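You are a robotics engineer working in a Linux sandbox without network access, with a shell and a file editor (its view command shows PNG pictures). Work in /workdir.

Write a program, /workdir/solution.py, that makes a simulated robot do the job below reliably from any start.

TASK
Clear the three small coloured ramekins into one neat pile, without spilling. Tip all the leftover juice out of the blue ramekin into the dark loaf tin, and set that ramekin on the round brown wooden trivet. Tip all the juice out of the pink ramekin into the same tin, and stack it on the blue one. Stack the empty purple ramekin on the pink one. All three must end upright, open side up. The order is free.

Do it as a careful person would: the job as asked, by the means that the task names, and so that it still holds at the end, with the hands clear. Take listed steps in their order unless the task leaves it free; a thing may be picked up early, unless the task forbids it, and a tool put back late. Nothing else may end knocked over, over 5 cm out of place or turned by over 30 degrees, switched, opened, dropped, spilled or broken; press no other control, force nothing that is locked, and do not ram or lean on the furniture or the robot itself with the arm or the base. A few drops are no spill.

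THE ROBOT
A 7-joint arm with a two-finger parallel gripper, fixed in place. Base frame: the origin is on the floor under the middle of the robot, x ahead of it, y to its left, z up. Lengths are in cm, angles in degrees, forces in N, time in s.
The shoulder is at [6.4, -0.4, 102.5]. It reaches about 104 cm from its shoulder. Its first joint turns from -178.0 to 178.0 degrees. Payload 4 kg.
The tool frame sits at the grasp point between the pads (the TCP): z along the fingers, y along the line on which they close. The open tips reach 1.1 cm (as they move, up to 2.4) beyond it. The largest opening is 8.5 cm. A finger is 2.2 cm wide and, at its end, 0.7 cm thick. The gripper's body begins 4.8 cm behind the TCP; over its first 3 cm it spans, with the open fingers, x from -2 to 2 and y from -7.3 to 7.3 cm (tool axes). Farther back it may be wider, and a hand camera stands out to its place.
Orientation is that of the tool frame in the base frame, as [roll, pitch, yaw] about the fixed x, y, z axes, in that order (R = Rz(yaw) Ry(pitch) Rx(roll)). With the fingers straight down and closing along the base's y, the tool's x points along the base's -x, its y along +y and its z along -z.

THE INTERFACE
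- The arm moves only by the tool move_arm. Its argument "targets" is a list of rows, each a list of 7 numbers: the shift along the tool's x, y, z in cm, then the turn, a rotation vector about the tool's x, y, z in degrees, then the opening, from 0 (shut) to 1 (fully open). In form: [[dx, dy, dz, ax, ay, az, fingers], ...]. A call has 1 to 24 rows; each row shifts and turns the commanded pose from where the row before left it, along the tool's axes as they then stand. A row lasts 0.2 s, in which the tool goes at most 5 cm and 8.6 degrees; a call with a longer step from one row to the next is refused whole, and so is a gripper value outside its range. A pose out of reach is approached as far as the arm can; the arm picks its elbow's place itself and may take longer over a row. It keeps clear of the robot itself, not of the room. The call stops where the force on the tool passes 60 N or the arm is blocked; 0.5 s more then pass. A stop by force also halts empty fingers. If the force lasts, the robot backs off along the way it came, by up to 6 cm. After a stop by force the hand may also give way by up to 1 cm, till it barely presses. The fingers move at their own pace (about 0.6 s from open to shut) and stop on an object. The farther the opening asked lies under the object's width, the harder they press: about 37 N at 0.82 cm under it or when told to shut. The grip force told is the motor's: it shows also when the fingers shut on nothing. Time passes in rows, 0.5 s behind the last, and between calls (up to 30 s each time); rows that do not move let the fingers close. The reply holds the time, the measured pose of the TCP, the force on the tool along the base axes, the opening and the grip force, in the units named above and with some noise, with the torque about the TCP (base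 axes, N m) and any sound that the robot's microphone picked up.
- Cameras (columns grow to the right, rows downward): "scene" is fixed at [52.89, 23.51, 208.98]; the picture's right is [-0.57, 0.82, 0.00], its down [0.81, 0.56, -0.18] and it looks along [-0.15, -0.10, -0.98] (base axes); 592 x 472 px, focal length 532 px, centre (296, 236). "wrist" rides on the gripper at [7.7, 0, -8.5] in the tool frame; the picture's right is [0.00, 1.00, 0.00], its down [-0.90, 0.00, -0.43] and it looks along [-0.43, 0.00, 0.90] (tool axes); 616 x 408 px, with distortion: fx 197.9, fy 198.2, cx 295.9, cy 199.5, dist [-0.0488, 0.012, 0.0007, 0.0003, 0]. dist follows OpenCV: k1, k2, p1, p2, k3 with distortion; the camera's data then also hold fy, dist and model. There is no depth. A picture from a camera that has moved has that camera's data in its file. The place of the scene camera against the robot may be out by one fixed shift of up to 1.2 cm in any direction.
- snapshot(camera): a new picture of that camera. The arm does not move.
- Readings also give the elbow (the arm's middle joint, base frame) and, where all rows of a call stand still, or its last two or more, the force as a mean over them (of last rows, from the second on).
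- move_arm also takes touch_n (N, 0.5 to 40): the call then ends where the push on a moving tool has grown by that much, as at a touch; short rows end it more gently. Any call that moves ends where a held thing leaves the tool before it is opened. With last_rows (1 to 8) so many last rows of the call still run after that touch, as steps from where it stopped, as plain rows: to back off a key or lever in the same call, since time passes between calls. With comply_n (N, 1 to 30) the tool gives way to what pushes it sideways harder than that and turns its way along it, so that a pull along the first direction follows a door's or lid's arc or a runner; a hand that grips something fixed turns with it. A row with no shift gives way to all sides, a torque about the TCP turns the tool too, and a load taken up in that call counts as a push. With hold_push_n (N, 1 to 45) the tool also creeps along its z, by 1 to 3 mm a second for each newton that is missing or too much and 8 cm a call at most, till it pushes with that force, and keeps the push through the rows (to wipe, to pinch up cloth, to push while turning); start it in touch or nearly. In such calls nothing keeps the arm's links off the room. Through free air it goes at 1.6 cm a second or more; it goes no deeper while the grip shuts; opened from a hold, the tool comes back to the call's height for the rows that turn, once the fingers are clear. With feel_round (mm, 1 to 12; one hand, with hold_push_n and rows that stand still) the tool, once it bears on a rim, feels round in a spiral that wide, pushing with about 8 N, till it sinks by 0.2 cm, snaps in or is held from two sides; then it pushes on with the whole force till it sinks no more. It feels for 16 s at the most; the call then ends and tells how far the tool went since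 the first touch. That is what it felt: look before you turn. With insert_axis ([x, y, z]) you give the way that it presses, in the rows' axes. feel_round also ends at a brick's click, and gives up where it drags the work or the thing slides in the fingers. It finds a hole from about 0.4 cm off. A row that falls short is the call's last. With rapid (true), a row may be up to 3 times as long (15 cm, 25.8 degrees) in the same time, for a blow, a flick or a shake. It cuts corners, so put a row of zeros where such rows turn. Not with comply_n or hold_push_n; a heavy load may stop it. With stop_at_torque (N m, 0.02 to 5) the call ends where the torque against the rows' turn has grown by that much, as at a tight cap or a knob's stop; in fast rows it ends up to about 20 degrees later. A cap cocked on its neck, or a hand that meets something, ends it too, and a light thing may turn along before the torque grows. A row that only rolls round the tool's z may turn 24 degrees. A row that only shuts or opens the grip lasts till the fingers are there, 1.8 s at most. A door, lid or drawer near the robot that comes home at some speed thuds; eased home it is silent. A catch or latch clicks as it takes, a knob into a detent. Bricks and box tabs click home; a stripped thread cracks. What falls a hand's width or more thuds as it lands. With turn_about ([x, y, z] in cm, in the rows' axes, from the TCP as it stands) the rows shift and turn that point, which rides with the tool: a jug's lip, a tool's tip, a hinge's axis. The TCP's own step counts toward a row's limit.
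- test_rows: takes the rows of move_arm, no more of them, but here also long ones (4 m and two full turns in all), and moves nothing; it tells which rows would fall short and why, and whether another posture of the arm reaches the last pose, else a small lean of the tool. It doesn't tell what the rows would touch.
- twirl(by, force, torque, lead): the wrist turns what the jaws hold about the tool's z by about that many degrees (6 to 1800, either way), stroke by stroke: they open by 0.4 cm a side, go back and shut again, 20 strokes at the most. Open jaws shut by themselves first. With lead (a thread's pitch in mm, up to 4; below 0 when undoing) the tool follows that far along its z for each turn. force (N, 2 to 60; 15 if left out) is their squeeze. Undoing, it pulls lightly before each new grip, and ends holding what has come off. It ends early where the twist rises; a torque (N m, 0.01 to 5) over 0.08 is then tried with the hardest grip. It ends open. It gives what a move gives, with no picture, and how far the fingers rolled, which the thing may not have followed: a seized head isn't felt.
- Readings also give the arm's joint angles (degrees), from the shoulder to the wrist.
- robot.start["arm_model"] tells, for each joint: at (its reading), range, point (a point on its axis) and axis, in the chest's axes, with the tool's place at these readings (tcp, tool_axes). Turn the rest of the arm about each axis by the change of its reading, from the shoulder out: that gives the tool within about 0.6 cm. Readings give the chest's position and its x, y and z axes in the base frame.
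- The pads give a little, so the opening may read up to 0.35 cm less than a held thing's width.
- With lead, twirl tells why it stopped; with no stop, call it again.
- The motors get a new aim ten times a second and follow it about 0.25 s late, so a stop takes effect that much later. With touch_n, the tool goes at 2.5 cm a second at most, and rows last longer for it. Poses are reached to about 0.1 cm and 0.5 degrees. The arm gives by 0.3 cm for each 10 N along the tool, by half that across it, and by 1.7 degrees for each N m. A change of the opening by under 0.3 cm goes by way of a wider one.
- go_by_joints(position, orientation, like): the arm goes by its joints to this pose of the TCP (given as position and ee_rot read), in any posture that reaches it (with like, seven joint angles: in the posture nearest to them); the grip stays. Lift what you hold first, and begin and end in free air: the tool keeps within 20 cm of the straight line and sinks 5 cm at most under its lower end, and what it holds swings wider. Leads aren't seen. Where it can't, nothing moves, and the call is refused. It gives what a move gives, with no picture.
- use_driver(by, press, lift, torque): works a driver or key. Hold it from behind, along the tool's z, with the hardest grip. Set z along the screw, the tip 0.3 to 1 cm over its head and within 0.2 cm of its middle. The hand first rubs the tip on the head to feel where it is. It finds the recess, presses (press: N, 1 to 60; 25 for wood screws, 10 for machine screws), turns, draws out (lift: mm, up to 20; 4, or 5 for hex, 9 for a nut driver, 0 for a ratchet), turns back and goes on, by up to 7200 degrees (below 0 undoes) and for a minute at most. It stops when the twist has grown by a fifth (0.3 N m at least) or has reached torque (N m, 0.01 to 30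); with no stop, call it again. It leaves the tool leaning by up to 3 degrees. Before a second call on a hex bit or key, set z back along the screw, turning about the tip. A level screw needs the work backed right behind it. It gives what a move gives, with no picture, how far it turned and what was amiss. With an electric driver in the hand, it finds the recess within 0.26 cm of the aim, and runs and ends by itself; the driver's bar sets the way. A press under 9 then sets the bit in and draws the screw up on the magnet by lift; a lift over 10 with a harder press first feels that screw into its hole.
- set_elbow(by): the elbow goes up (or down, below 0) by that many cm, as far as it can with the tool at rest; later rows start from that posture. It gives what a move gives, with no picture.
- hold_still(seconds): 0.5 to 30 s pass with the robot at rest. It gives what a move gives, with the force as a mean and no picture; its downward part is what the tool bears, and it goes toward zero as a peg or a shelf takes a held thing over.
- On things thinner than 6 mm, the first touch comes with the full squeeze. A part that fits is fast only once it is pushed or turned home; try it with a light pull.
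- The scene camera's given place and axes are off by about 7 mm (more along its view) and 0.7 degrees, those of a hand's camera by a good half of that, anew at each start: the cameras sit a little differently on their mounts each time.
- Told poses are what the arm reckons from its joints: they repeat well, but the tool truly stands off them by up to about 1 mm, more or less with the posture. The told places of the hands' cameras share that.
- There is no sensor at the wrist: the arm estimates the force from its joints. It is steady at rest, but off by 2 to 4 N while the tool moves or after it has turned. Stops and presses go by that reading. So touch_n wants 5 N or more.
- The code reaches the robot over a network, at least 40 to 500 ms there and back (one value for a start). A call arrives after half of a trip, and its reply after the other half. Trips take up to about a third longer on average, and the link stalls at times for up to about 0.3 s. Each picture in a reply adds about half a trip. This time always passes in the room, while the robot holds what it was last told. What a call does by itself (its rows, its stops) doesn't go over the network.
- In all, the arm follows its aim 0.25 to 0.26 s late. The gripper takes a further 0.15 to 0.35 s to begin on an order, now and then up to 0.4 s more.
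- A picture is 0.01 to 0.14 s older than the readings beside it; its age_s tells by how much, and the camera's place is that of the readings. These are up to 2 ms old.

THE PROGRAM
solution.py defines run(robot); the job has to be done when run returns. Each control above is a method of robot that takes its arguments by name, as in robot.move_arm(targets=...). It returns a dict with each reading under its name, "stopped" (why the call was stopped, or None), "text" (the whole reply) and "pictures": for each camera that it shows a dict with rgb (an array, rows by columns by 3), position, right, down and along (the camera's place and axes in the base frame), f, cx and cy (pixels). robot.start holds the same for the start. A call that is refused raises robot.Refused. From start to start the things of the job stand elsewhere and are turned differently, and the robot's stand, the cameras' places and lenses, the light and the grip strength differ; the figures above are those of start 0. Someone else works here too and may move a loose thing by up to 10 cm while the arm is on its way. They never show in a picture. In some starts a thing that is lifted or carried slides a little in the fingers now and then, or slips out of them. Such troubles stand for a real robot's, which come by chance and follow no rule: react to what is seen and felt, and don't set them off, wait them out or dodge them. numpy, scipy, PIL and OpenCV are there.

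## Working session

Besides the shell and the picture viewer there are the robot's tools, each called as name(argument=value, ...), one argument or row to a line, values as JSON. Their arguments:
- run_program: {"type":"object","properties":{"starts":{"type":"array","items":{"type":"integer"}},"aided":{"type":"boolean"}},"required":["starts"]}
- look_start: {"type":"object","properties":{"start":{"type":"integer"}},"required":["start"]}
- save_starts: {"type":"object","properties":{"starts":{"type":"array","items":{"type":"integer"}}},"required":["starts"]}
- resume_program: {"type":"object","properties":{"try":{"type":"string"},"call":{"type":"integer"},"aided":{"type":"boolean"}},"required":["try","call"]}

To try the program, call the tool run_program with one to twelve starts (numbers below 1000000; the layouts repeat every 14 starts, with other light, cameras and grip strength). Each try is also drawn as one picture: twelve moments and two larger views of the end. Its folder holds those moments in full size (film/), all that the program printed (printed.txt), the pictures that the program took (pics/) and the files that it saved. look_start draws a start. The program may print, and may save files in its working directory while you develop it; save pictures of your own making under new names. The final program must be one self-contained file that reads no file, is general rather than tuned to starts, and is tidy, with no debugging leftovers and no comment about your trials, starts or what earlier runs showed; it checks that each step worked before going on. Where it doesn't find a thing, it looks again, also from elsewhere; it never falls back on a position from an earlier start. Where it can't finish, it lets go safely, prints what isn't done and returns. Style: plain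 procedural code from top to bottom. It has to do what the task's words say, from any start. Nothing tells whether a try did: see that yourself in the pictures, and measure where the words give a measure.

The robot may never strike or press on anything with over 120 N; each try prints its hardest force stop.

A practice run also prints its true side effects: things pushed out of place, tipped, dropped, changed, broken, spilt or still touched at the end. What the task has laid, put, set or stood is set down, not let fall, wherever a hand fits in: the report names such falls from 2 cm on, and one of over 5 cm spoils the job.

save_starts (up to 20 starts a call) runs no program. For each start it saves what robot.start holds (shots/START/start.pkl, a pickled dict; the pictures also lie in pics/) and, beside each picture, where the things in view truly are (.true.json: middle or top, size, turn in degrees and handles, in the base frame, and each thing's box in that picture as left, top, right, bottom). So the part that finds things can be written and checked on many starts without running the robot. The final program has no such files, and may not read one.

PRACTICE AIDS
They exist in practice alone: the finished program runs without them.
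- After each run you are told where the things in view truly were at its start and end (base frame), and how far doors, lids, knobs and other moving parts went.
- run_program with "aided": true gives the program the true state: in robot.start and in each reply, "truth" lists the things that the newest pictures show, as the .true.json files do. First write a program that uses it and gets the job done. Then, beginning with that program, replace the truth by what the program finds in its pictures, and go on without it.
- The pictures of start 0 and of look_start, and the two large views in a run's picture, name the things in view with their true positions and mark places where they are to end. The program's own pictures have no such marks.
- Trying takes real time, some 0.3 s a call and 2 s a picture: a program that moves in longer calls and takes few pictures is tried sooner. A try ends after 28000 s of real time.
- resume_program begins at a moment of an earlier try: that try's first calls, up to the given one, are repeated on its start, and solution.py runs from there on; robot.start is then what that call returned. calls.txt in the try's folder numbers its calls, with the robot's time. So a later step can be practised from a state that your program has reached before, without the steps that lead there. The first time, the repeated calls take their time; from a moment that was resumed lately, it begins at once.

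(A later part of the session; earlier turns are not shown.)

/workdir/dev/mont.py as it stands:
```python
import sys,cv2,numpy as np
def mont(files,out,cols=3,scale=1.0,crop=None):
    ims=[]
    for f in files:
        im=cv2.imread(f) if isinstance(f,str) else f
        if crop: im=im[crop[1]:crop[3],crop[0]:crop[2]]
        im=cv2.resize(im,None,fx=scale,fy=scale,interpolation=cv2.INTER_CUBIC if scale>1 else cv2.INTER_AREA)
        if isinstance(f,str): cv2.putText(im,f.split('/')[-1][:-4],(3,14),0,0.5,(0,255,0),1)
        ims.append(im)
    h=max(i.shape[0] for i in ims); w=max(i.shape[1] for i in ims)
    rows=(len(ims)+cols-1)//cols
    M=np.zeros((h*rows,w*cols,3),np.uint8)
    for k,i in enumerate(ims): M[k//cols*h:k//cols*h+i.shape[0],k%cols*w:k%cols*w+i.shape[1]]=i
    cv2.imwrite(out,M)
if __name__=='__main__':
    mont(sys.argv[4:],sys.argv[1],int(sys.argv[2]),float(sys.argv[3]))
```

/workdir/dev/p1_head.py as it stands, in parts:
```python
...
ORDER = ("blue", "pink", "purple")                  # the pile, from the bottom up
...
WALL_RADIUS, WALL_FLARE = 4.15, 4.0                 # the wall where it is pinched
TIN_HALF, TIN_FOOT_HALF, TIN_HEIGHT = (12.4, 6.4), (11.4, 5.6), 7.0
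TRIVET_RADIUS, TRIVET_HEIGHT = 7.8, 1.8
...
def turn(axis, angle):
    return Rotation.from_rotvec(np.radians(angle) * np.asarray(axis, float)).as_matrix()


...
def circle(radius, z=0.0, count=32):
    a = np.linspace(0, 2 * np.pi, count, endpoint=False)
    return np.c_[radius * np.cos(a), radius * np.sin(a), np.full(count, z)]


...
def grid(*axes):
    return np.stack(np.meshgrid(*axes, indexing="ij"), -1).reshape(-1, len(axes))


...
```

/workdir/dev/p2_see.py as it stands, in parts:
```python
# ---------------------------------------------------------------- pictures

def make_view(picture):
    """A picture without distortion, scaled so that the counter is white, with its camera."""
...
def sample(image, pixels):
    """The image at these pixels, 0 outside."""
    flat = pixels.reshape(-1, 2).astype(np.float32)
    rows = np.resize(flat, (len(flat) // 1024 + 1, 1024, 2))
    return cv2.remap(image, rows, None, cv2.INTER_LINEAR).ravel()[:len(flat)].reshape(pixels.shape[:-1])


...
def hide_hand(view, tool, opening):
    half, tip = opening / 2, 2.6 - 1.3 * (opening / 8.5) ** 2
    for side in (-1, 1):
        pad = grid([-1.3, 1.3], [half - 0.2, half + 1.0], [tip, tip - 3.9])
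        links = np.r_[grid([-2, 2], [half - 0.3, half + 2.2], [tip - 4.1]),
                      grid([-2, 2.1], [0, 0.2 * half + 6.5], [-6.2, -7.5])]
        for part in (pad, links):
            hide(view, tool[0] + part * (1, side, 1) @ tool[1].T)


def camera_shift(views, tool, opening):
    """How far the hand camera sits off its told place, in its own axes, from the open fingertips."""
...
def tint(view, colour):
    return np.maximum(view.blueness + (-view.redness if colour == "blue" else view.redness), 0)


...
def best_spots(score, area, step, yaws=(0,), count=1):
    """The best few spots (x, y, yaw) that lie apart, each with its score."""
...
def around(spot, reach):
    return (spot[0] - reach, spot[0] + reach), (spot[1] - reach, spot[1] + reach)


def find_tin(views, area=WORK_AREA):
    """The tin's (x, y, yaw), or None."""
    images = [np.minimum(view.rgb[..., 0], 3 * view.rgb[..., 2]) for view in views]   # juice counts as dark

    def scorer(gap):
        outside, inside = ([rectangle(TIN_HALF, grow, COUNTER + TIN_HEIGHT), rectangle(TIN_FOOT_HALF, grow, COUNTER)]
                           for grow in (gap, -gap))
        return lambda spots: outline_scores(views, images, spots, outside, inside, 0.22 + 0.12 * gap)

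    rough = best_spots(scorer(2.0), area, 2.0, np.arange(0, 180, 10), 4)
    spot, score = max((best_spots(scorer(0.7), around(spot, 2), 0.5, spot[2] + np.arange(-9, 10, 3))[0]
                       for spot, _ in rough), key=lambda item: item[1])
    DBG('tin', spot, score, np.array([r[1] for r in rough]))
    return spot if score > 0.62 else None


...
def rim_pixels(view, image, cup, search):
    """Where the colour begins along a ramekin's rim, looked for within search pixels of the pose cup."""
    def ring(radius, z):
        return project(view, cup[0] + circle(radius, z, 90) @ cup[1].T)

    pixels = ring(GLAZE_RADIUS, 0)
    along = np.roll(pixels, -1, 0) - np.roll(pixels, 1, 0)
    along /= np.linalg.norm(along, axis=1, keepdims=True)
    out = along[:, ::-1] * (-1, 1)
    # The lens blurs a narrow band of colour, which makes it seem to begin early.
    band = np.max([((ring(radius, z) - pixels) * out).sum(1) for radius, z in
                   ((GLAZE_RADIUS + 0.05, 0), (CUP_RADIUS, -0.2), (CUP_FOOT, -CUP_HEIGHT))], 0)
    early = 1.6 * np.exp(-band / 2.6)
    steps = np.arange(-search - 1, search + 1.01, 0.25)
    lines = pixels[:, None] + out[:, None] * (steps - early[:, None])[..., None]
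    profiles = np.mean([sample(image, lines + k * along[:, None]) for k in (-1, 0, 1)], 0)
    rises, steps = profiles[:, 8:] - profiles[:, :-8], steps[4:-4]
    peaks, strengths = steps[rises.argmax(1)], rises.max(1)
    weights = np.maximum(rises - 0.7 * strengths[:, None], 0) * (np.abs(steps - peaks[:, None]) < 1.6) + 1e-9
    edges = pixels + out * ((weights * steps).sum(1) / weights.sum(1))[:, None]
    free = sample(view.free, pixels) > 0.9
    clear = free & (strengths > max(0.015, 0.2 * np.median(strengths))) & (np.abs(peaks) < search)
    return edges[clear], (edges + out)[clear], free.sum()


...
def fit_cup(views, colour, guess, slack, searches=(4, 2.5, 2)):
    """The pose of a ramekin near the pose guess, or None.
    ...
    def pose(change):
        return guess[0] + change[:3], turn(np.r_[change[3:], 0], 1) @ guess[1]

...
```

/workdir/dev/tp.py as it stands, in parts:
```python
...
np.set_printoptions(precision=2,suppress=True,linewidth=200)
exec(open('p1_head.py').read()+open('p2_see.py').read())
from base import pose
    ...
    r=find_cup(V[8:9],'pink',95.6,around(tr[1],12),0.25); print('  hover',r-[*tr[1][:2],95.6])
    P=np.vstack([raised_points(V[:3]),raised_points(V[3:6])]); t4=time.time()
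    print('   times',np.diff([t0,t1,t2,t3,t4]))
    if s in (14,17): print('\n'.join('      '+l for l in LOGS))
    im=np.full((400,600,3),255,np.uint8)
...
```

View /workdir/pics/z.png

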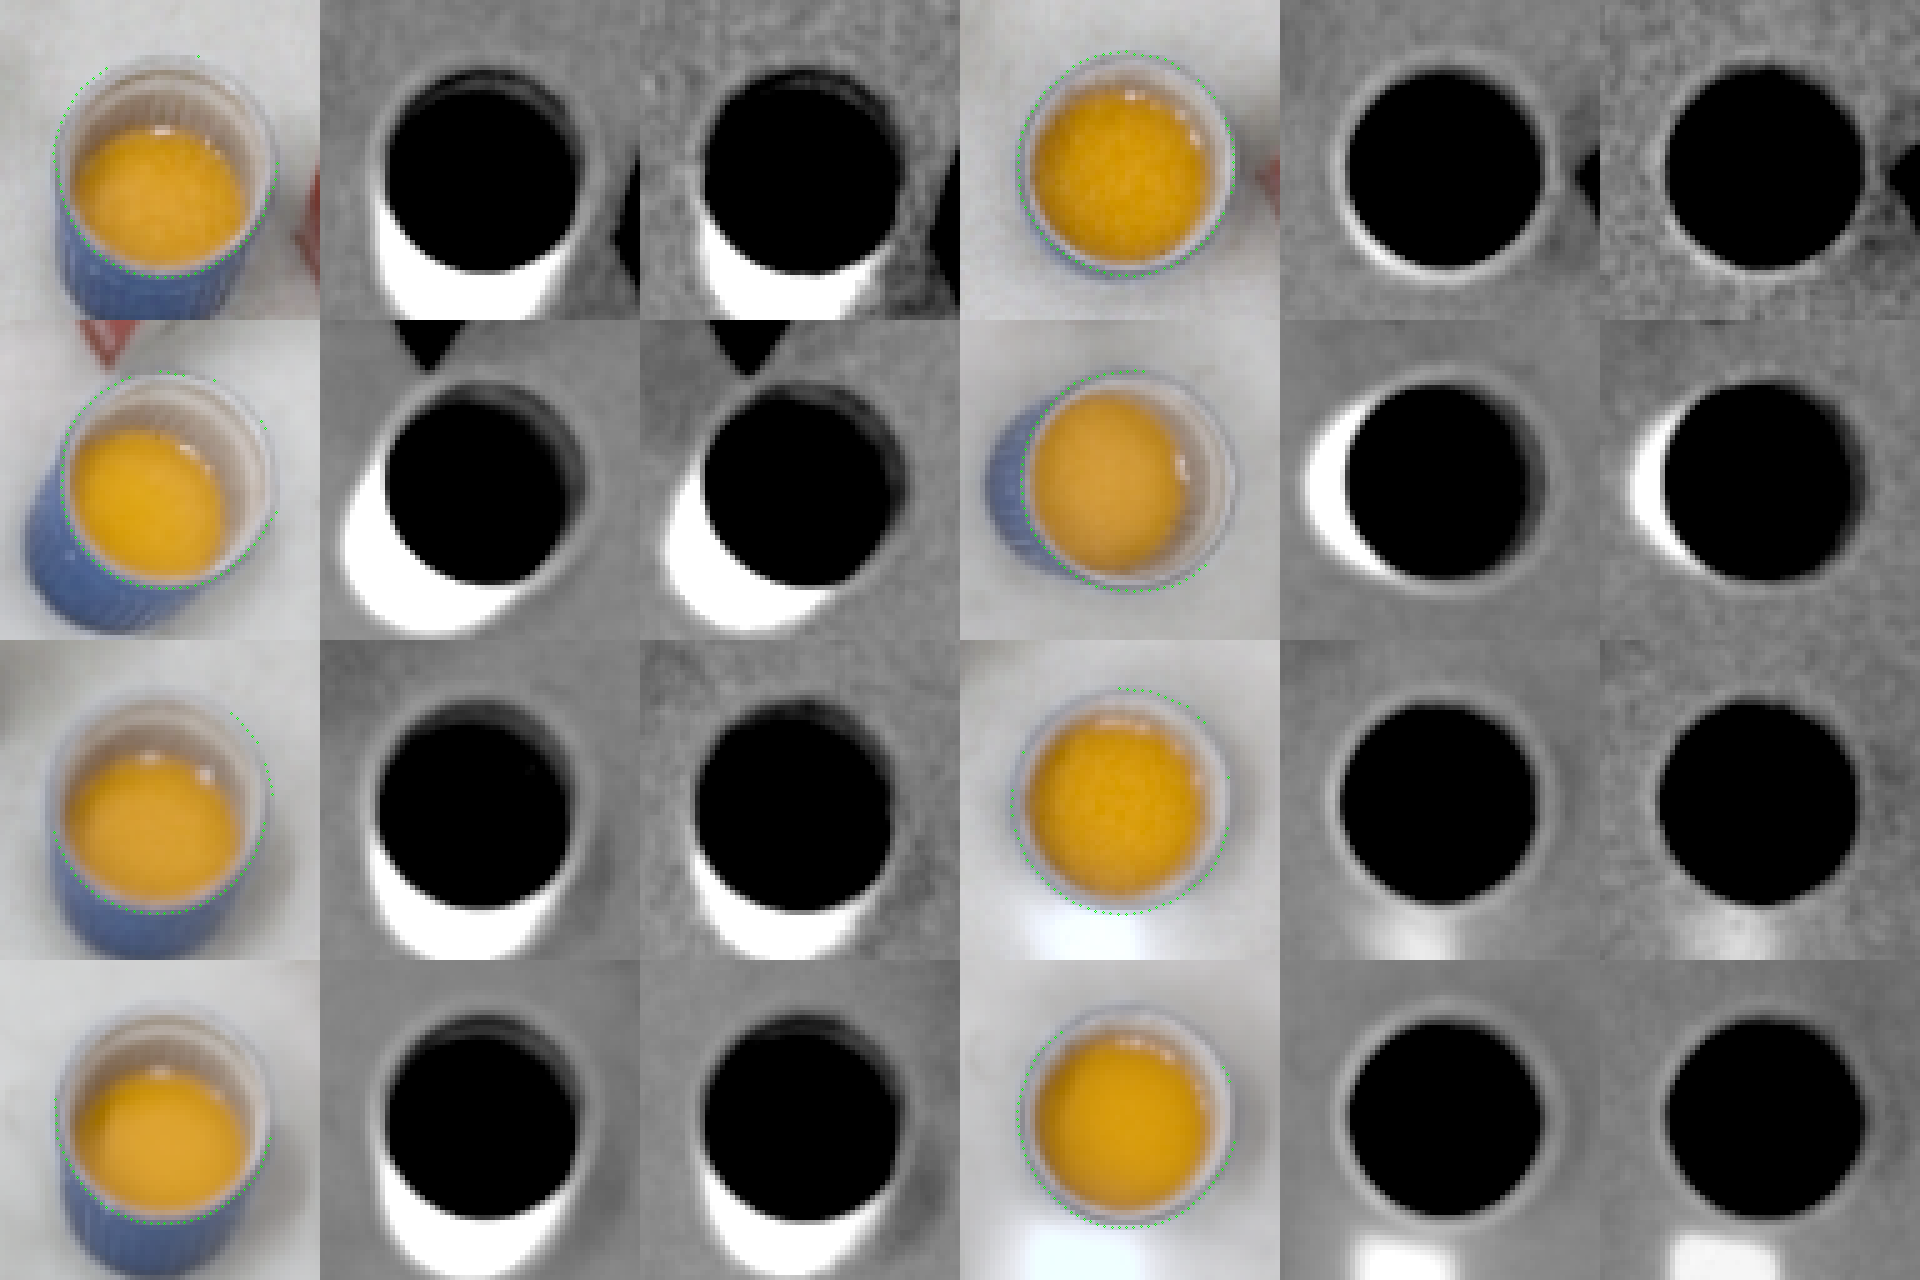

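```bash
cd /workdir/dev; python3 - <<'E'
h=open('p1_head.py').read()
h=h.replace("(12.4, 6.4), (11.4, 5.6), 7.0","(12.4, 6.4), (11.9, 6.1), 7.0")
open('p1_head.py','w').write(h)
t=open('p2_see.py').read()
t=t.replace('''    free = sample(view.free, pixels) > 0.9
    clear = free & (strengths > max(0.015, 0.2 * np.median(strengths))) & (np.abs(peaks) < search)
    return edges[clear], (edges + out)[clear], free.sum()
''','''    free = sample(view.free, pixels) > 0.9
    clear = free & (strengths > max(0.015, 0.2 * np.median(strengths))) & (np.abs(peaks) < search)
    return edges[clear], (edges + out)[clear], np.clip(band[free] / 2.5, 0, 1).sum()
''')
t=t.replace("best_spots(scorer(0.7), around(spot, 2)","best_spots(scorer(0.5), around(spot, 2)")
t=t.replace('''            links = ''','''            links = ''').replace("grid([-2, 2.1], [0, 0.2 * half + 6.5], [-6.2, -7.5])]","grid([-2, 2], [0, 0.2 * half + 6.2], [-6.4, -7.5])]").replace("grid([-2, 2], [half - 0.3, half + 2.2], [tip - 4.1])","grid([-1.9, 1.9], [half - 0.3, half + 2.1], [tip - 4.4])")
open('p2_see.py','w').write(t)
E
sed -i 's/if s in (14,17): print/LOGS[:]=[l for l in LOGS if l[:3] in ("tin","fit")]\n    if s in (16,17,20): print/; s/P=np.vstack(\[raised_points(V\[:3\]),raised_points(V\[3:6\])\])/P=np.zeros((1,3))/' tp.py; python3 tp.py
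cat > t3.py <<'E'
import pickle,json,time,sys
import numpy as np
np.set_printoptions(precision=2,suppress=True,linewidth=200)
exec(open('p1_head.py').read()+open('p2_see.py').read())
from base import pose
from mont import mont
last=[]
def DBG(*a): last[:]=a
L=pickle.load(open('../runs/004_start5/log.pkl','rb'))
ims=[]
v=make_view(L[0][2]['pictures']['wrist']); sh=camera_shift([v],pose(L[0][3]),8.52); print(sh)
ci=-1
for l in L:
    if l[0]=='pre': ci+=1
    if l[1]=='wrist' and l[0] in('pre','pre2','open','gripped','lifted','overtin','above','placed','pour110','pour60','pour100','pour0','touch'):
        v=make_view(l[2]['pictures']['wrist']); v.place=v.place+sh@v.axes; tool=pose(l[3]); hide_hand(v,tool,l[3]['opening'])
        T=[t for t in l[2]['truth'] if t['name']=='ramekin']
        t=min(T,key=lambda t:np.linalg.norm(np.array(t['centre'])-tool[0]-tool[1][:,1]*-4))
        Rh=turn([1,0,0],-4)@turn([0,1,0],-25)@np.diag([1.,-1,-1]); Rc=tool[1]@Rh.T
        g=tool[0]-Rc@[-0.45,4.15,0.5]
        if l[0] in('pre','pre2','placed'): g=np.array(t['centre'])+[0,0,2.3]; Rc=np.eye(3)
        out=[]
        for slack in ((1,1,1,20,20),(1,1,1,3,3),(1,1,1,.1,.1)):
            f=fit_cup([v],ORDER[ci],(g,Rc),np.array(slack,float),(6,3,2))
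            out.append(f'{f[0]-2.3*f[1][:,2]-t["centre"]} {last[3]}' if f else 'None')
        print(l[0].ljust(8),t['tilt'],*out,np.round(last[4:],2))
        im=np.clip(v.rgb[:,:,::-1]**0.7*200,0,255).astype(np.uint8).copy()
        cv2.drawContours(im,cv2.findContours((v.free<0.5).astype(np.uint8),cv2.RETR_LIST,cv2.CHAIN_APPROX_NONE)[0],-1,(0,255,0))
        im=cv2.resize(im[140:330,240:470],None,fx=2,fy=2)
        if f:
            for p in rim_pixels(v,tint(v,ORDER[ci]),f,2)[0]: cv2.circle(im,tuple(np.int32((p-(240,140)+.5)*2)),1,(0,0,255))
        cv2.putText(im,l[0],(5,15),0,0.6,(255,0,0),1)
        if l[0] in('lifted','above','placed','pre2'): ims.append(im)
mont(ims,'../pics/z2.png',4,1)
E
python3 t3.py
```

```text
14 [-0.36 -0.38  0.24] tin [-0.12 -1.08  1.  ] trivet [ 0. -0.  0.]
    blue [-0.15  0.03 -0.  ]    pink [-0.03 -0.15 -0.04]    purple [ 0.07 -0.13  0.  ]  hover [-0.01 -0.03 -0.02]
   times [2.32 0.35 2.73 0.09]
15 [-0.2   0.43  0.7 ] tin [-0.75  0.12  1.  ] trivet [0.4 0.4 0. ]
    blue [-0.05  0.47  0.  ]    pink [ 0.05  0.1  -0.03]    purple [0.31 0.18 0.01]  hover [ 0.07  0.02 -0.03]
   times [2.03 0.34 2.66 0.07]
16 [-0.22 -0.08 -0.24] tin [ 0.2  -0.83  0.  ] trivet [ 0. -0.  0.]
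    blue [-0.01  0.06  0.03]    pink [ 0.01 -0.13 -0.07]    purple [ 0.05 -0.06 -0.  ]  hover [-0.03  0.   -0.03]
   times [1.95 0.34 2.39 0.08]
      tin [45.5  36.88 86.  ] 0.82 [0.91 0.85 0.58 0.55]
      fit blue [ 63.29 -17.54  95.63] [-0.05 -0.05] 1.01 111.31 0.46
      fit pink [45.31 11.47 95.53] [-0.01  0.01] 1.9 6.32 0.21
      fit purple [45.31 11.47 95.53] [-0.01  0.01] 1.9 6.32 0.21
      fit purple [58.35 -1.46 95.6 ] [0.   0.03] 2.15 57.41 0.16
      fit pink [45.27 11.6  95.57] [ 0.01 -0.01] 1.59 11.32 0.16
17 [0.38 0.28 0.3 ] tin [ 0.05 -0.65  1.  ] trivet [0.2 0.4 0. ]
    blue [-0.14  0.3   0.06]    pink [ 0.07  0.08 -0.07]    purple [ 0.16  0.11 -0.01]  hover [-0.06  0.1  -0.03]
   times [2.1  0.35 2.54 0.08]
      tin [ 43.25  28.25 146.  ] 0.79 [0.94 0.94 0.62 0.58]
      fit blue [66.06 -2.3  95.66] [ 0.05 -0.  ] 1.13 108.59 0.42
      fit pink [42.17 -6.12 95.53] [ 0.07 -0.07] 1.92 3.7 0.34
      fit purple [42.17 -6.12 95.53] [ 0.07 -0.07] 1.92 3.7 0.34
      fit purple [ 45.06 -19.89  95.59] [ 0.03 -0.  ] 1.78 56.01 0.29
      fit pink [42.04 -6.1  95.57] [ 0.01 -0.01] 1.57 9.62 0.18
18 [-0.16 -0.24 -0.34] tin [0.  0.3 0. ] trivet [ 0. -0.  0.]
    blue [-0.04  0.11  0.06]    pink [ 0.04  0.01 -0.  ]    purple [0.12 0.03 0.05]  hover [ 0.    0.04 -0.01]
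   times [2.09 0.35 2.32 0.08]
19 [-0.62  0.1   0.1 ] tin [ 0.  -0.7 -1. ] trivet [-0.2 -0.   0. ]
    blue [-0.11 -0.12  0.07]    pink [ 0.04 -0.02 -0.07]    purple [ 0.03 -0.05  0.01]  hover [ 0.03 -0.07 -0.02]
   times [1.97 0.37 2.77 0.08]
20 [ 0.2   0.3  -0.42] tin [ 0.67 -0.5   0.  ] trivet [ 0.4 -0.   0. ]
    blue [0.25 0.15 0.07]    pink [ 0.36 -0.02 -0.02]    purple [ 0.42 -0.08  0.09]  hover [ 0.09 -0.1  -0.03]
   times [1.95 0.34 2.39 0.08]
      tin [ 53.38  17.   167.  ] 0.76 [0.84 0.57 0.53 0.52]
      fit blue [68.45 -1.35 95.67] [ 0.08 -0.06] 1.04 109.22 0.72
      fit pink [52.06  0.38 95.58] [ 0.   -0.01] 2.16 3.45 0.24
      fit purple [52.06  0.38 95.58] [ 0.   -0.01] 2.16 3.45 0.24
      fit purple [ 68.82 -15.58  95.69] [ 0.04 -0.06] 1.71 55.63 0.32
      fit pink [51.79  0.3  95.57] [ 0.02 -0.01] 1.62 9.43 0.17
[-0.18 -0.07 -0.72]
pre      0 [-0.13  0.19  0.31] [2.02 2.91] [-0.09  0.14  0.22] [0.79 1.45] [-0.05  0.12  0.17] [0. 0.] [  1.62 113.06   0.12]
pre2     0 [-0.02  0.15  0.18] [0.77 1.76] [-0.01  0.15  0.16] [0.57 1.23] [0.03 0.13 0.12] [0. 0.] [  1.21 112.46   0.11]
open     0 [0.   0.15 0.11] [0.68 1.85] [0.01 0.15 0.1 ] [0.54 1.64] [0.05 0.13 0.05] [0.   0.01] [  1.21 116.91   0.17]
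gripped  0 [0.   0.27 0.16] [1.01 2.01] [0.   0.26 0.15] [0.85 1.78] [0.04 0.27 0.14] [0.   0.01] [  1.33 117.2    0.24]
lifted   0 [-0.06  0.22  0.24] [0.71 2.39] [-0.05  0.22  0.23] [0.54 2.06] [-0.02  0.26  0.28] [0.   0.01] [  1.33 107.7    0.25]
overtin  1 [-0.07  0.19  0.2 ] [0.09 1.42] [-0.06  0.19  0.19] [0.06 1.28] [-0.04  0.2   0.18] [-0.    0.01] [  1.33 117.87   0.17]
pour60   59 [-0.09 -0.02  0.49] [2.22 3.15] [-0.12  0.09  0.29] [0.98 1.6 ] [-0.14  0.19  0.12] [0. 0.] [  1.17 112.91   0.12]
pour100  99 [-0.06  0.11  0.26] [ 2.49 -3.95] [-0.03  0.09  0.28] [ 0.55 -0.25] [-0.05  0.13  0.26] [ 0. -0.] [  1.26 121.51   0.15]
pour110  109 [-0.12  0.13  0.28] [ 0.74 -2.96] [-0.06  0.02  0.31] [ 0.4 -0.8] [-0.04  0.01  0.32] [ 0. -0.] [  1.28 114.     0.13]
pour0    1 [-0.04  0.2   0.2 ] [-0.44 -0.12] [-0.05  0.21  0.23] [-0.23 -0.07] [-0.06  0.23  0.25] [-0. -0.] [  1.34 114.72   0.15]
above    1 [0.08 0.07 0.05] [0.48 1.21] [0.09 0.08 0.07] [0.53 0.97] [0.13 0.11 0.12] [0.   0.01] [  1.33 114.29   0.16]
touch    1 [0.09 0.06 0.02] [0.31 1.27] [0.09 0.05 0.01] [0.2  1.32] [0.14 0.1  0.1 ] [0.   0.01] [  1.29 113.02   0.17]
placed   0 [-0.01  0.13 -0.01] [2.31 1.54] [ 0.    0.1  -0.05] [1.38 1.02] [ 0.03  0.06 -0.11] [0. 0.] [ 1.18 97.93  0.12]
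pre      0 [-0.07  0.01 -0.09] [0.75 1.75] [-0.05 -0.   -0.11] [0.32 0.94] [-0.03 -0.01 -0.12] [0. 0.] [1.66 8.53 0.08]
pre2     0 [-0.05  0.09  0.02] [0.36 1.94] [-0.04  0.08  0.01] [0.17 1.48] [ 0.01  0.08 -0.01] [-0.    0.01] [1.22 9.04 0.12]
open     0 [0.04 0.08 0.04] [0.07 1.68] [0.04 0.08 0.03] [0.03 1.53] [0.09 0.08 0.01] [-0.    0.01] [ 1.21 11.63  0.16]
gripped  1 [0.04 0.1  0.16] [-0.07  1.4 ] [0.04 0.12 0.18] [0.05 1.18] [0.05 0.15 0.23] [0.   0.01] [ 1.32 10.97  0.15]
lifted   1 [0.03 0.16 0.12] [0.12 1.  ] [0.04 0.16 0.13] [0.14 0.87] [0.05 0.18 0.15] [0.   0.01] [ 1.34 14.96  0.15]
overtin  1 [-0.05  0.15  0.14] [-0.77  0.94] [-0.05  0.17  0.17] [-0.49  0.83] [-0.06  0.22  0.22] [-0.    0.01] [ 1.32 14.77  0.11]
pour100  98 [-0.05 -0.01  0.3 ] [ 2.17 -4.88] [ 0.01 -0.09  0.34] [ 0.18 -0.34] [ 0.01 -0.1   0.34] [ 0. -0.] [1.33 7.3  0.18]
pour0    1 [-0.13  0.25  0.16] [-1.17  0.94] [-0.14  0.27  0.21] [-0.75  0.84] [-0.16  0.34  0.3 ] [-0.  0.] [ 1.33 14.94  0.11]
above    2 [0.06 0.1  0.12] [0.68 1.51] [0.07 0.11 0.15] [0.71 1.22] [0.12 0.15 0.23] [0.01 0.01] [ 1.34 10.93  0.18]
touch    1 [0.16 0.08 0.1 ] [0.97 1.48] [0.16 0.09 0.11] [0.94 1.27] [0.21 0.13 0.18] [0.01 0.01] [1.34 9.54 0.18]
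placed   0 [0.1  0.1  0.03] [2.17 1.01] [0.11 0.08 0.  ] [1.39 0.7 ] [ 0.13  0.03 -0.06] [0. 0.] [1.28 8.63 0.12]
pre      0 [-0.05  0.08 -0.01] [1.63 1.98] [-0.03  0.06 -0.04] [0.8  1.17] [ 0.    0.03 -0.06] [0. 0.] [ 1.65 52.    0.11]
pre2     0 [0.02 0.1  0.05] [0.54 2.09] [0.03 0.09 0.04] [0.31 1.65] [0.08 0.09 0.03] [-0.    0.01] [ 1.21 52.18  0.14]
open     0 [0.06 0.1  0.02] [0.06 1.81] [0.07 0.1  0.02] [-0.02  1.65] [0.12 0.11 0.03] [-0.01  0.01] [ 1.21 53.4   0.19]
gripped  2 [0.07 0.11 0.13] [-1.77  2.19] [0.08 0.19 0.25] [-0.98  1.34] [0.11 0.31 0.44] [-0.  0.] [ 1.32 54.59  0.1 ]
lifted   2 [ 0.08  0.07 -0.02] [-3.01  2.07] [0.1  0.18 0.14] [-1.65  1.13] [0.12 0.33 0.37] [-0.  0.] [ 1.34 51.97  0.17]
above    2 [0.08 0.07 0.09] [-0.25  2.8 ] [0.11 0.12 0.16] [-0.  2.] [0.19 0.23 0.36] [0. 0.] [ 1.34 53.01  0.13]
touch    2 [0.09 0.09 0.11] [-0.29  2.74] [0.11 0.11 0.15] [-0.09  2.3 ] [0.2  0.25 0.39] [0. 0.] [ 1.34 52.97  0.15]
placed   0 [0.05 0.17 0.13] [2.69 2.1 ] [0.06 0.13 0.08] [1.62 1.62] [0.11 0.09 0.04] [0.   0.01] [ 1.29 44.34  0.2 ]
```

View /workdir/pics/z2.png

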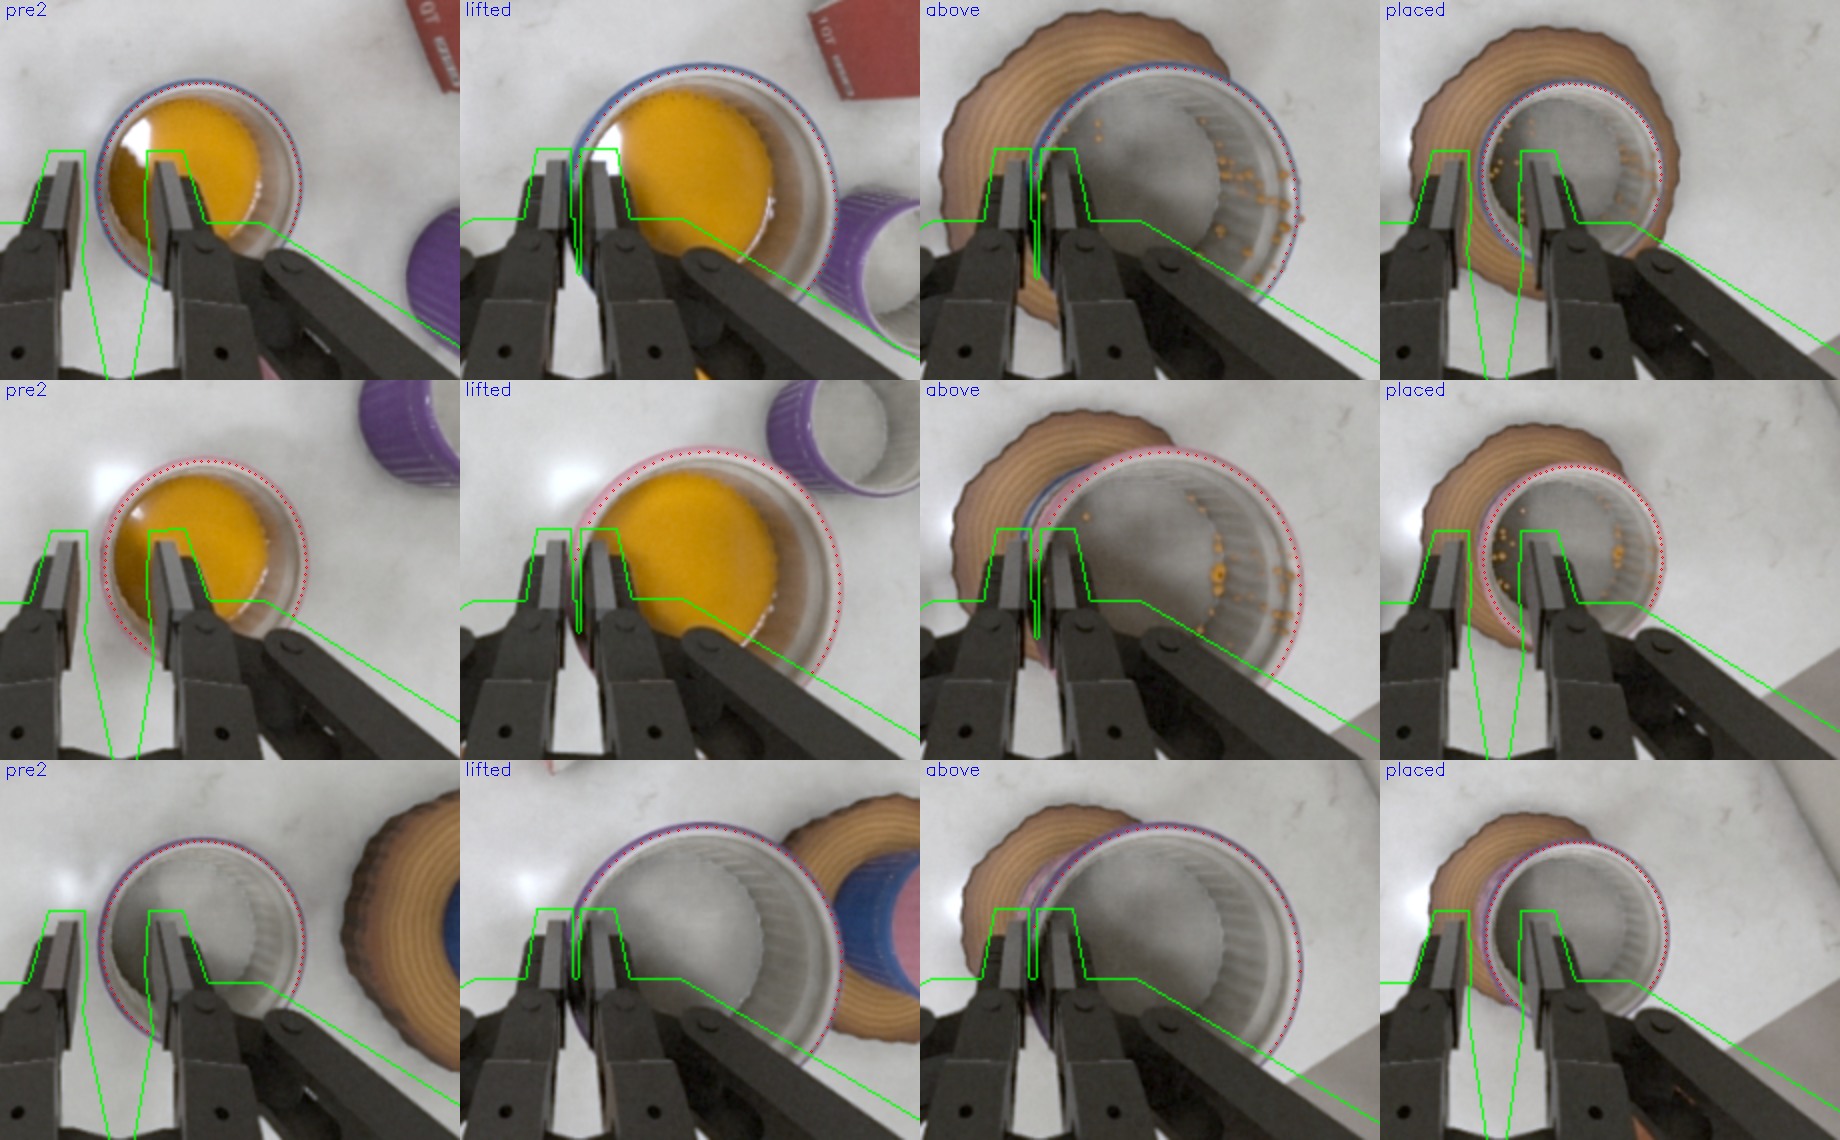

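```bash
cd /workdir/dev; python3 - <<'E'
import pickle,numpy as np
np.set_printoptions(precision=1,suppress=True,linewidth=200)
for s in range(14):
    S=pickle.load(open(f'../shots/{s}/start.pkl','rb')); M=S['arm_model']
    print(s,S['chest position'],S['position'],S['ee_rot'],M['point'][0],M['point'][1],S['joint angles'])
print(M); print(S.keys())
L=pickle.load(open('../runs/004_start5/log.pkl','rb'))
for l in L:
    if l[0] in('open','overtin','pour60','pour100','pour110','touch') and l[1]=='wrist': print(l[0],l[3]['position'],l[3]['joint angles'],l[3]['elbow'],l[3]['wrist_force'],l[3]['stopped'])
E
ls ../runs/004_start5; cat ../runs/004_start5/calls.txt | head -20
```

```text
0 [0.01, -0.0, 102.48] [29.49, 23.29, 123.05] [-180.0, -0.1, 179.9] [6.0, 0.0, -12.84] [6.39, -0.37, 0.0] [47.2, 4.2, 3.1, 68.0, -0.3, 107.8, 135.8]
1 [0.0, -0.02, 102.47] [37.61, -2.1, 123.1] [180.0, 0.1, 179.9] [6.0, 0.0, -12.84] [6.51, 0.17, 0.0] [108.7, -24.5, 72.3, 71.6, 25.6, 113.9, 152.9]
2 [0.01, -0.02, 102.48] [37.48, -3.15, 123.13] [180.0, -0.1, -179.9] [6.0, 0.0, -12.84] [6.51, 0.17, 0.0] [108.5, -26.1, 70.7, 71.5, 27.3, 115.1, 152.6]
3 [-0.0, 0.01, 102.47] [37.7, 2.08, 123.11] [179.9, 0.2, 179.9] [6.0, 0.0, -12.84] [6.49, 0.22, 0.0] [114.6, -22.5, 74.3, 71.6, 23.6, 112.7, 148.1]
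4 [-0.0, -0.01, 102.49] [34.77, -14.32, 123.13] [-179.9, 0.0, -179.7] [6.0, 0.0, -12.84] [5.98, -0.54, 0.0] [-2.1, 2.5, 26.6, 70.1, -1.1, 107.7, -151.5]
5 [0.0, -0.0, 102.49] [36.27, 10.06, 123.19] [-179.9, 0.2, 179.9] [6.0, 0.0, -12.84] [6.44, 0.3, 0.0] [124.1, -14.3, 83.9, 71.2, 15.3, 109.6, 144.7]
6 [-0.01, 0.01, 102.49] [34.76, 30.1, 123.1] [-180.0, 0.0, 180.0] [6.0, 0.0, -12.84] [6.39, -0.37, 0.0] [45.9, 17.0, -0.3, 51.9, 0.1, 111.1, 133.8]
7 [0.0, 0.01, 102.49] [36.48, -28.01, 123.11] [-180.0, 0.0, -180.0] [6.0, 0.0, -12.84] [5.63, -0.39, 0.0] [-43.3, 16.6, -0.8, 52.4, 0.2, 111.0, -137.5]
8 [-0.01, -0.01, 102.47] [36.91, 7.6, 123.11] [179.9, 0.1, 179.9] [6.0, 0.0, -12.84] [6.47, 0.26, 0.0] [118.5, -13.8, 84.0, 71.5, 14.5, 109.2, 150.1]
9 [-0.01, -0.01, 102.49] [38.49, 25.11, 123.06] [180.0, -0.2, -180.0] [6.0, 0.0, -12.84] [6.32, -0.43, 0.0] [36.2, 16.2, -2.0, 53.0, 0.5, 110.8, 142.1]
10 [-0.0, -0.01, 102.5] [29.38, 23.38, 123.15] [-180.0, 0.0, 180.0] [6.0, 0.0, -12.84] [6.38, -0.38, 0.0] [44.7, 4.3, -0.1, 67.8, 0.0, 107.9, 135.2]
11 [-0.01, -0.01, 102.49] [37.41, 3.79, 123.1] [-180.0, 0.0, -180.0] [6.0, 0.0, -12.84] [6.5, 0.18, 0.0] [110.1, -12.3, 84.9, 71.7, 13.0, 108.9, 159.0]
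12 [0.01, -0.01, 102.47] [35.76, 11.92, 123.05] [-180.0, 0.0, 179.8] [6.0, 0.0, -12.84] [6.15, -0.52, 0.0] [16.0, 3.0, -6.2, 69.4, 0.4, 107.6, 157.8]
13 [-0.01, -0.0, 102.49] [37.56, 2.2, 123.14] [-180.0, 0.1, 179.9] [6.0, 0.0, -12.84] [6.49, 0.22, 0.0] [114.7, -22.4, 74.4, 71.6, 23.4, 112.8, 148.0]
{'at': [114.65, -22.35, 74.36, 71.64, 23.43, 112.8, 148.02], 'range': [[-175.0, 175.0], [-126.0, 126.0], [-175.0, 175.0], [2.0, 145.0], [-175.0, 175.0], [-117.0, 117.0], [-175.0, 175.0]], 'point': [[6.0, 0.0, -12.84], [6.49, 0.22, 0.0], [10.4, -6.78, 19.46], [13.35, -13.61, 39.15], [29.25, -3.0, 47.48], [37.53, 2.18, 51.6], [37.54, 2.2, 34.85]], 'axis': [[0.0, 0.0, 1.0], [-0.9088, -0.4171, 0.0], [-0.1586, 0.3456, -0.9249], [-0.6165, 0.697, 0.3662], [-0.7819, -0.4875, -0.3886], [-0.529, 0.8486, -0.0002], [-0.001, -0.0004, 1.0]], 'slides': [False, False, False, False, False, False, False], 'tcp': [37.55, 2.2, 20.65], 'tool_axes': [[-1.0, 0.0007, -0.001], [0.0007, 1.0, 0.0004], [0.001, 0.0004, -1.0]]}
dict_keys(['stopped', 'text', 'time', 'position', 'ee_rot', 'wrist_force', 'wrist_torque', 'opening', 'grip_force', 'joint angles', 'elbow', 'chest position', 'chest axes', 'pictures', 'arm_model'])
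open [59.53, 11.69, 96.02] [24.2, 22.3, 9.6, 101.5, 9.0, 32.8, -16.8] [20.9, 6.09, 141.4] [-0.1, -3.7, -1.9] None
overtin [48.12, 38.06, 104.53] [47.1, 20.8, -1.6, 86.3, 15.5, 51.7, -26.7] [16.51, 10.6, 141.78] [-1.4, -3.9, -5.5] None
pour60 [50.32, 33.84, 109.48] [-5.2, 25.9, -20.8, 95.3, -59.5, 59.9, 34.4] [23.99, -2.2, 140.39] [0.3, -4.4, -4.9] None
pour100 [53.05, 28.82, 107.85] [-19.5, 51.7, -27.8, 97.2, -76.8, 79.7, 50.5] [36.8, -11.51, 128.81] [1.7, -4.6, -4.1] None
pour110 [53.71, 27.46, 112.87] [-21.9, 52.9, -31.1, 96.5, -80.8, 84.8, 46.3] [36.68, -13.01, 128.08] [2.2, -5.8, -4.2] None
touch [54.64, -23.09, 97.92] [-1.1, 20.5, 27.0, 102.3, -5.1, 34.5, -1.1] [21.0, -0.89, 141.8] [-0.9, 0.2, -0.4] stopped in row 9: the force on the tool changed by as much as was asked; the commanded pose now lies on the row's line, as far along as the tool got
open [46.34, 7.4, 96.08] [23.4, 5.7, 7.6, 124.5, 16.5, 26.7, -23.2] [10.12, 1.2, 144.3] [-1.3, -0.7, -0.7] None
overtin [48.13, 37.95, 104.43] [44.6, 20.8, -5.3, 86.8, 18.0, 51.5, -28.7] [16.99, 10.0, 141.82] [0.9, -0.3, -4.2] None
pour100 [53.05, 28.74, 107.87] [-23.9, 54.2, -35.5, 97.0, -72.9, 74.5, 49.3] [36.7, -14.42, 127.4] [3.8, -1.5, -3.1] None
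touch [54.83, -23.1, 102.45] [-5.6, 17.2, 21.1, 96.6, -0.8, 42.6, -4.0] [18.59, -1.81, 142.61] [-0.1, -0.5, 1.3] stopped in row 10: the force on the tool changed by as much as was asked; the commanded pose now lies on the row's line, as far along as the tool got
open [56.14, -5.84, 96.11] [6.3, 17.0, 11.4, 109.6, 5.7, 29.4, -9.5] [18.42, 0.8, 142.69] [-0.2, -0.9, 0.2] None
touch [54.67, -23.07, 107.02] [-6.4, 14.7, 19.3, 91.3, 2.0, 49.9, -6.0] [16.69, -1.8, 143.11] [-0.2, 0.0, -1.1] stopped in row 9: the force on the tool changed by as much as was asked; the commanded pose now lies on the row's line, as far along as the tool got
calls.txt
film
film.png
log.pkl
pics
printed.txt
solution.py
1 8.6 s go_by_joints
2 8.8 s snapshot
3 11.2 s move_arm
4 11.5 s snapshot
5 12.9 s move_arm
6 13.1 s snapshot
7 14.8 s move_arm
8 15.0 s snapshot
9 16.6 s move_arm
10 16.8 s snapshot
11 19.3 s move_arm
12 19.5 s snapshot
13 23.4 s move_arm
14 23.6 s snapshot
15 25.8 s move_arm
16 26.0 s snapshot
17 28.3 s move_arm
18 28.5 s snapshot
19 30.9 s move_arm
20 31.1 s snapshot
```

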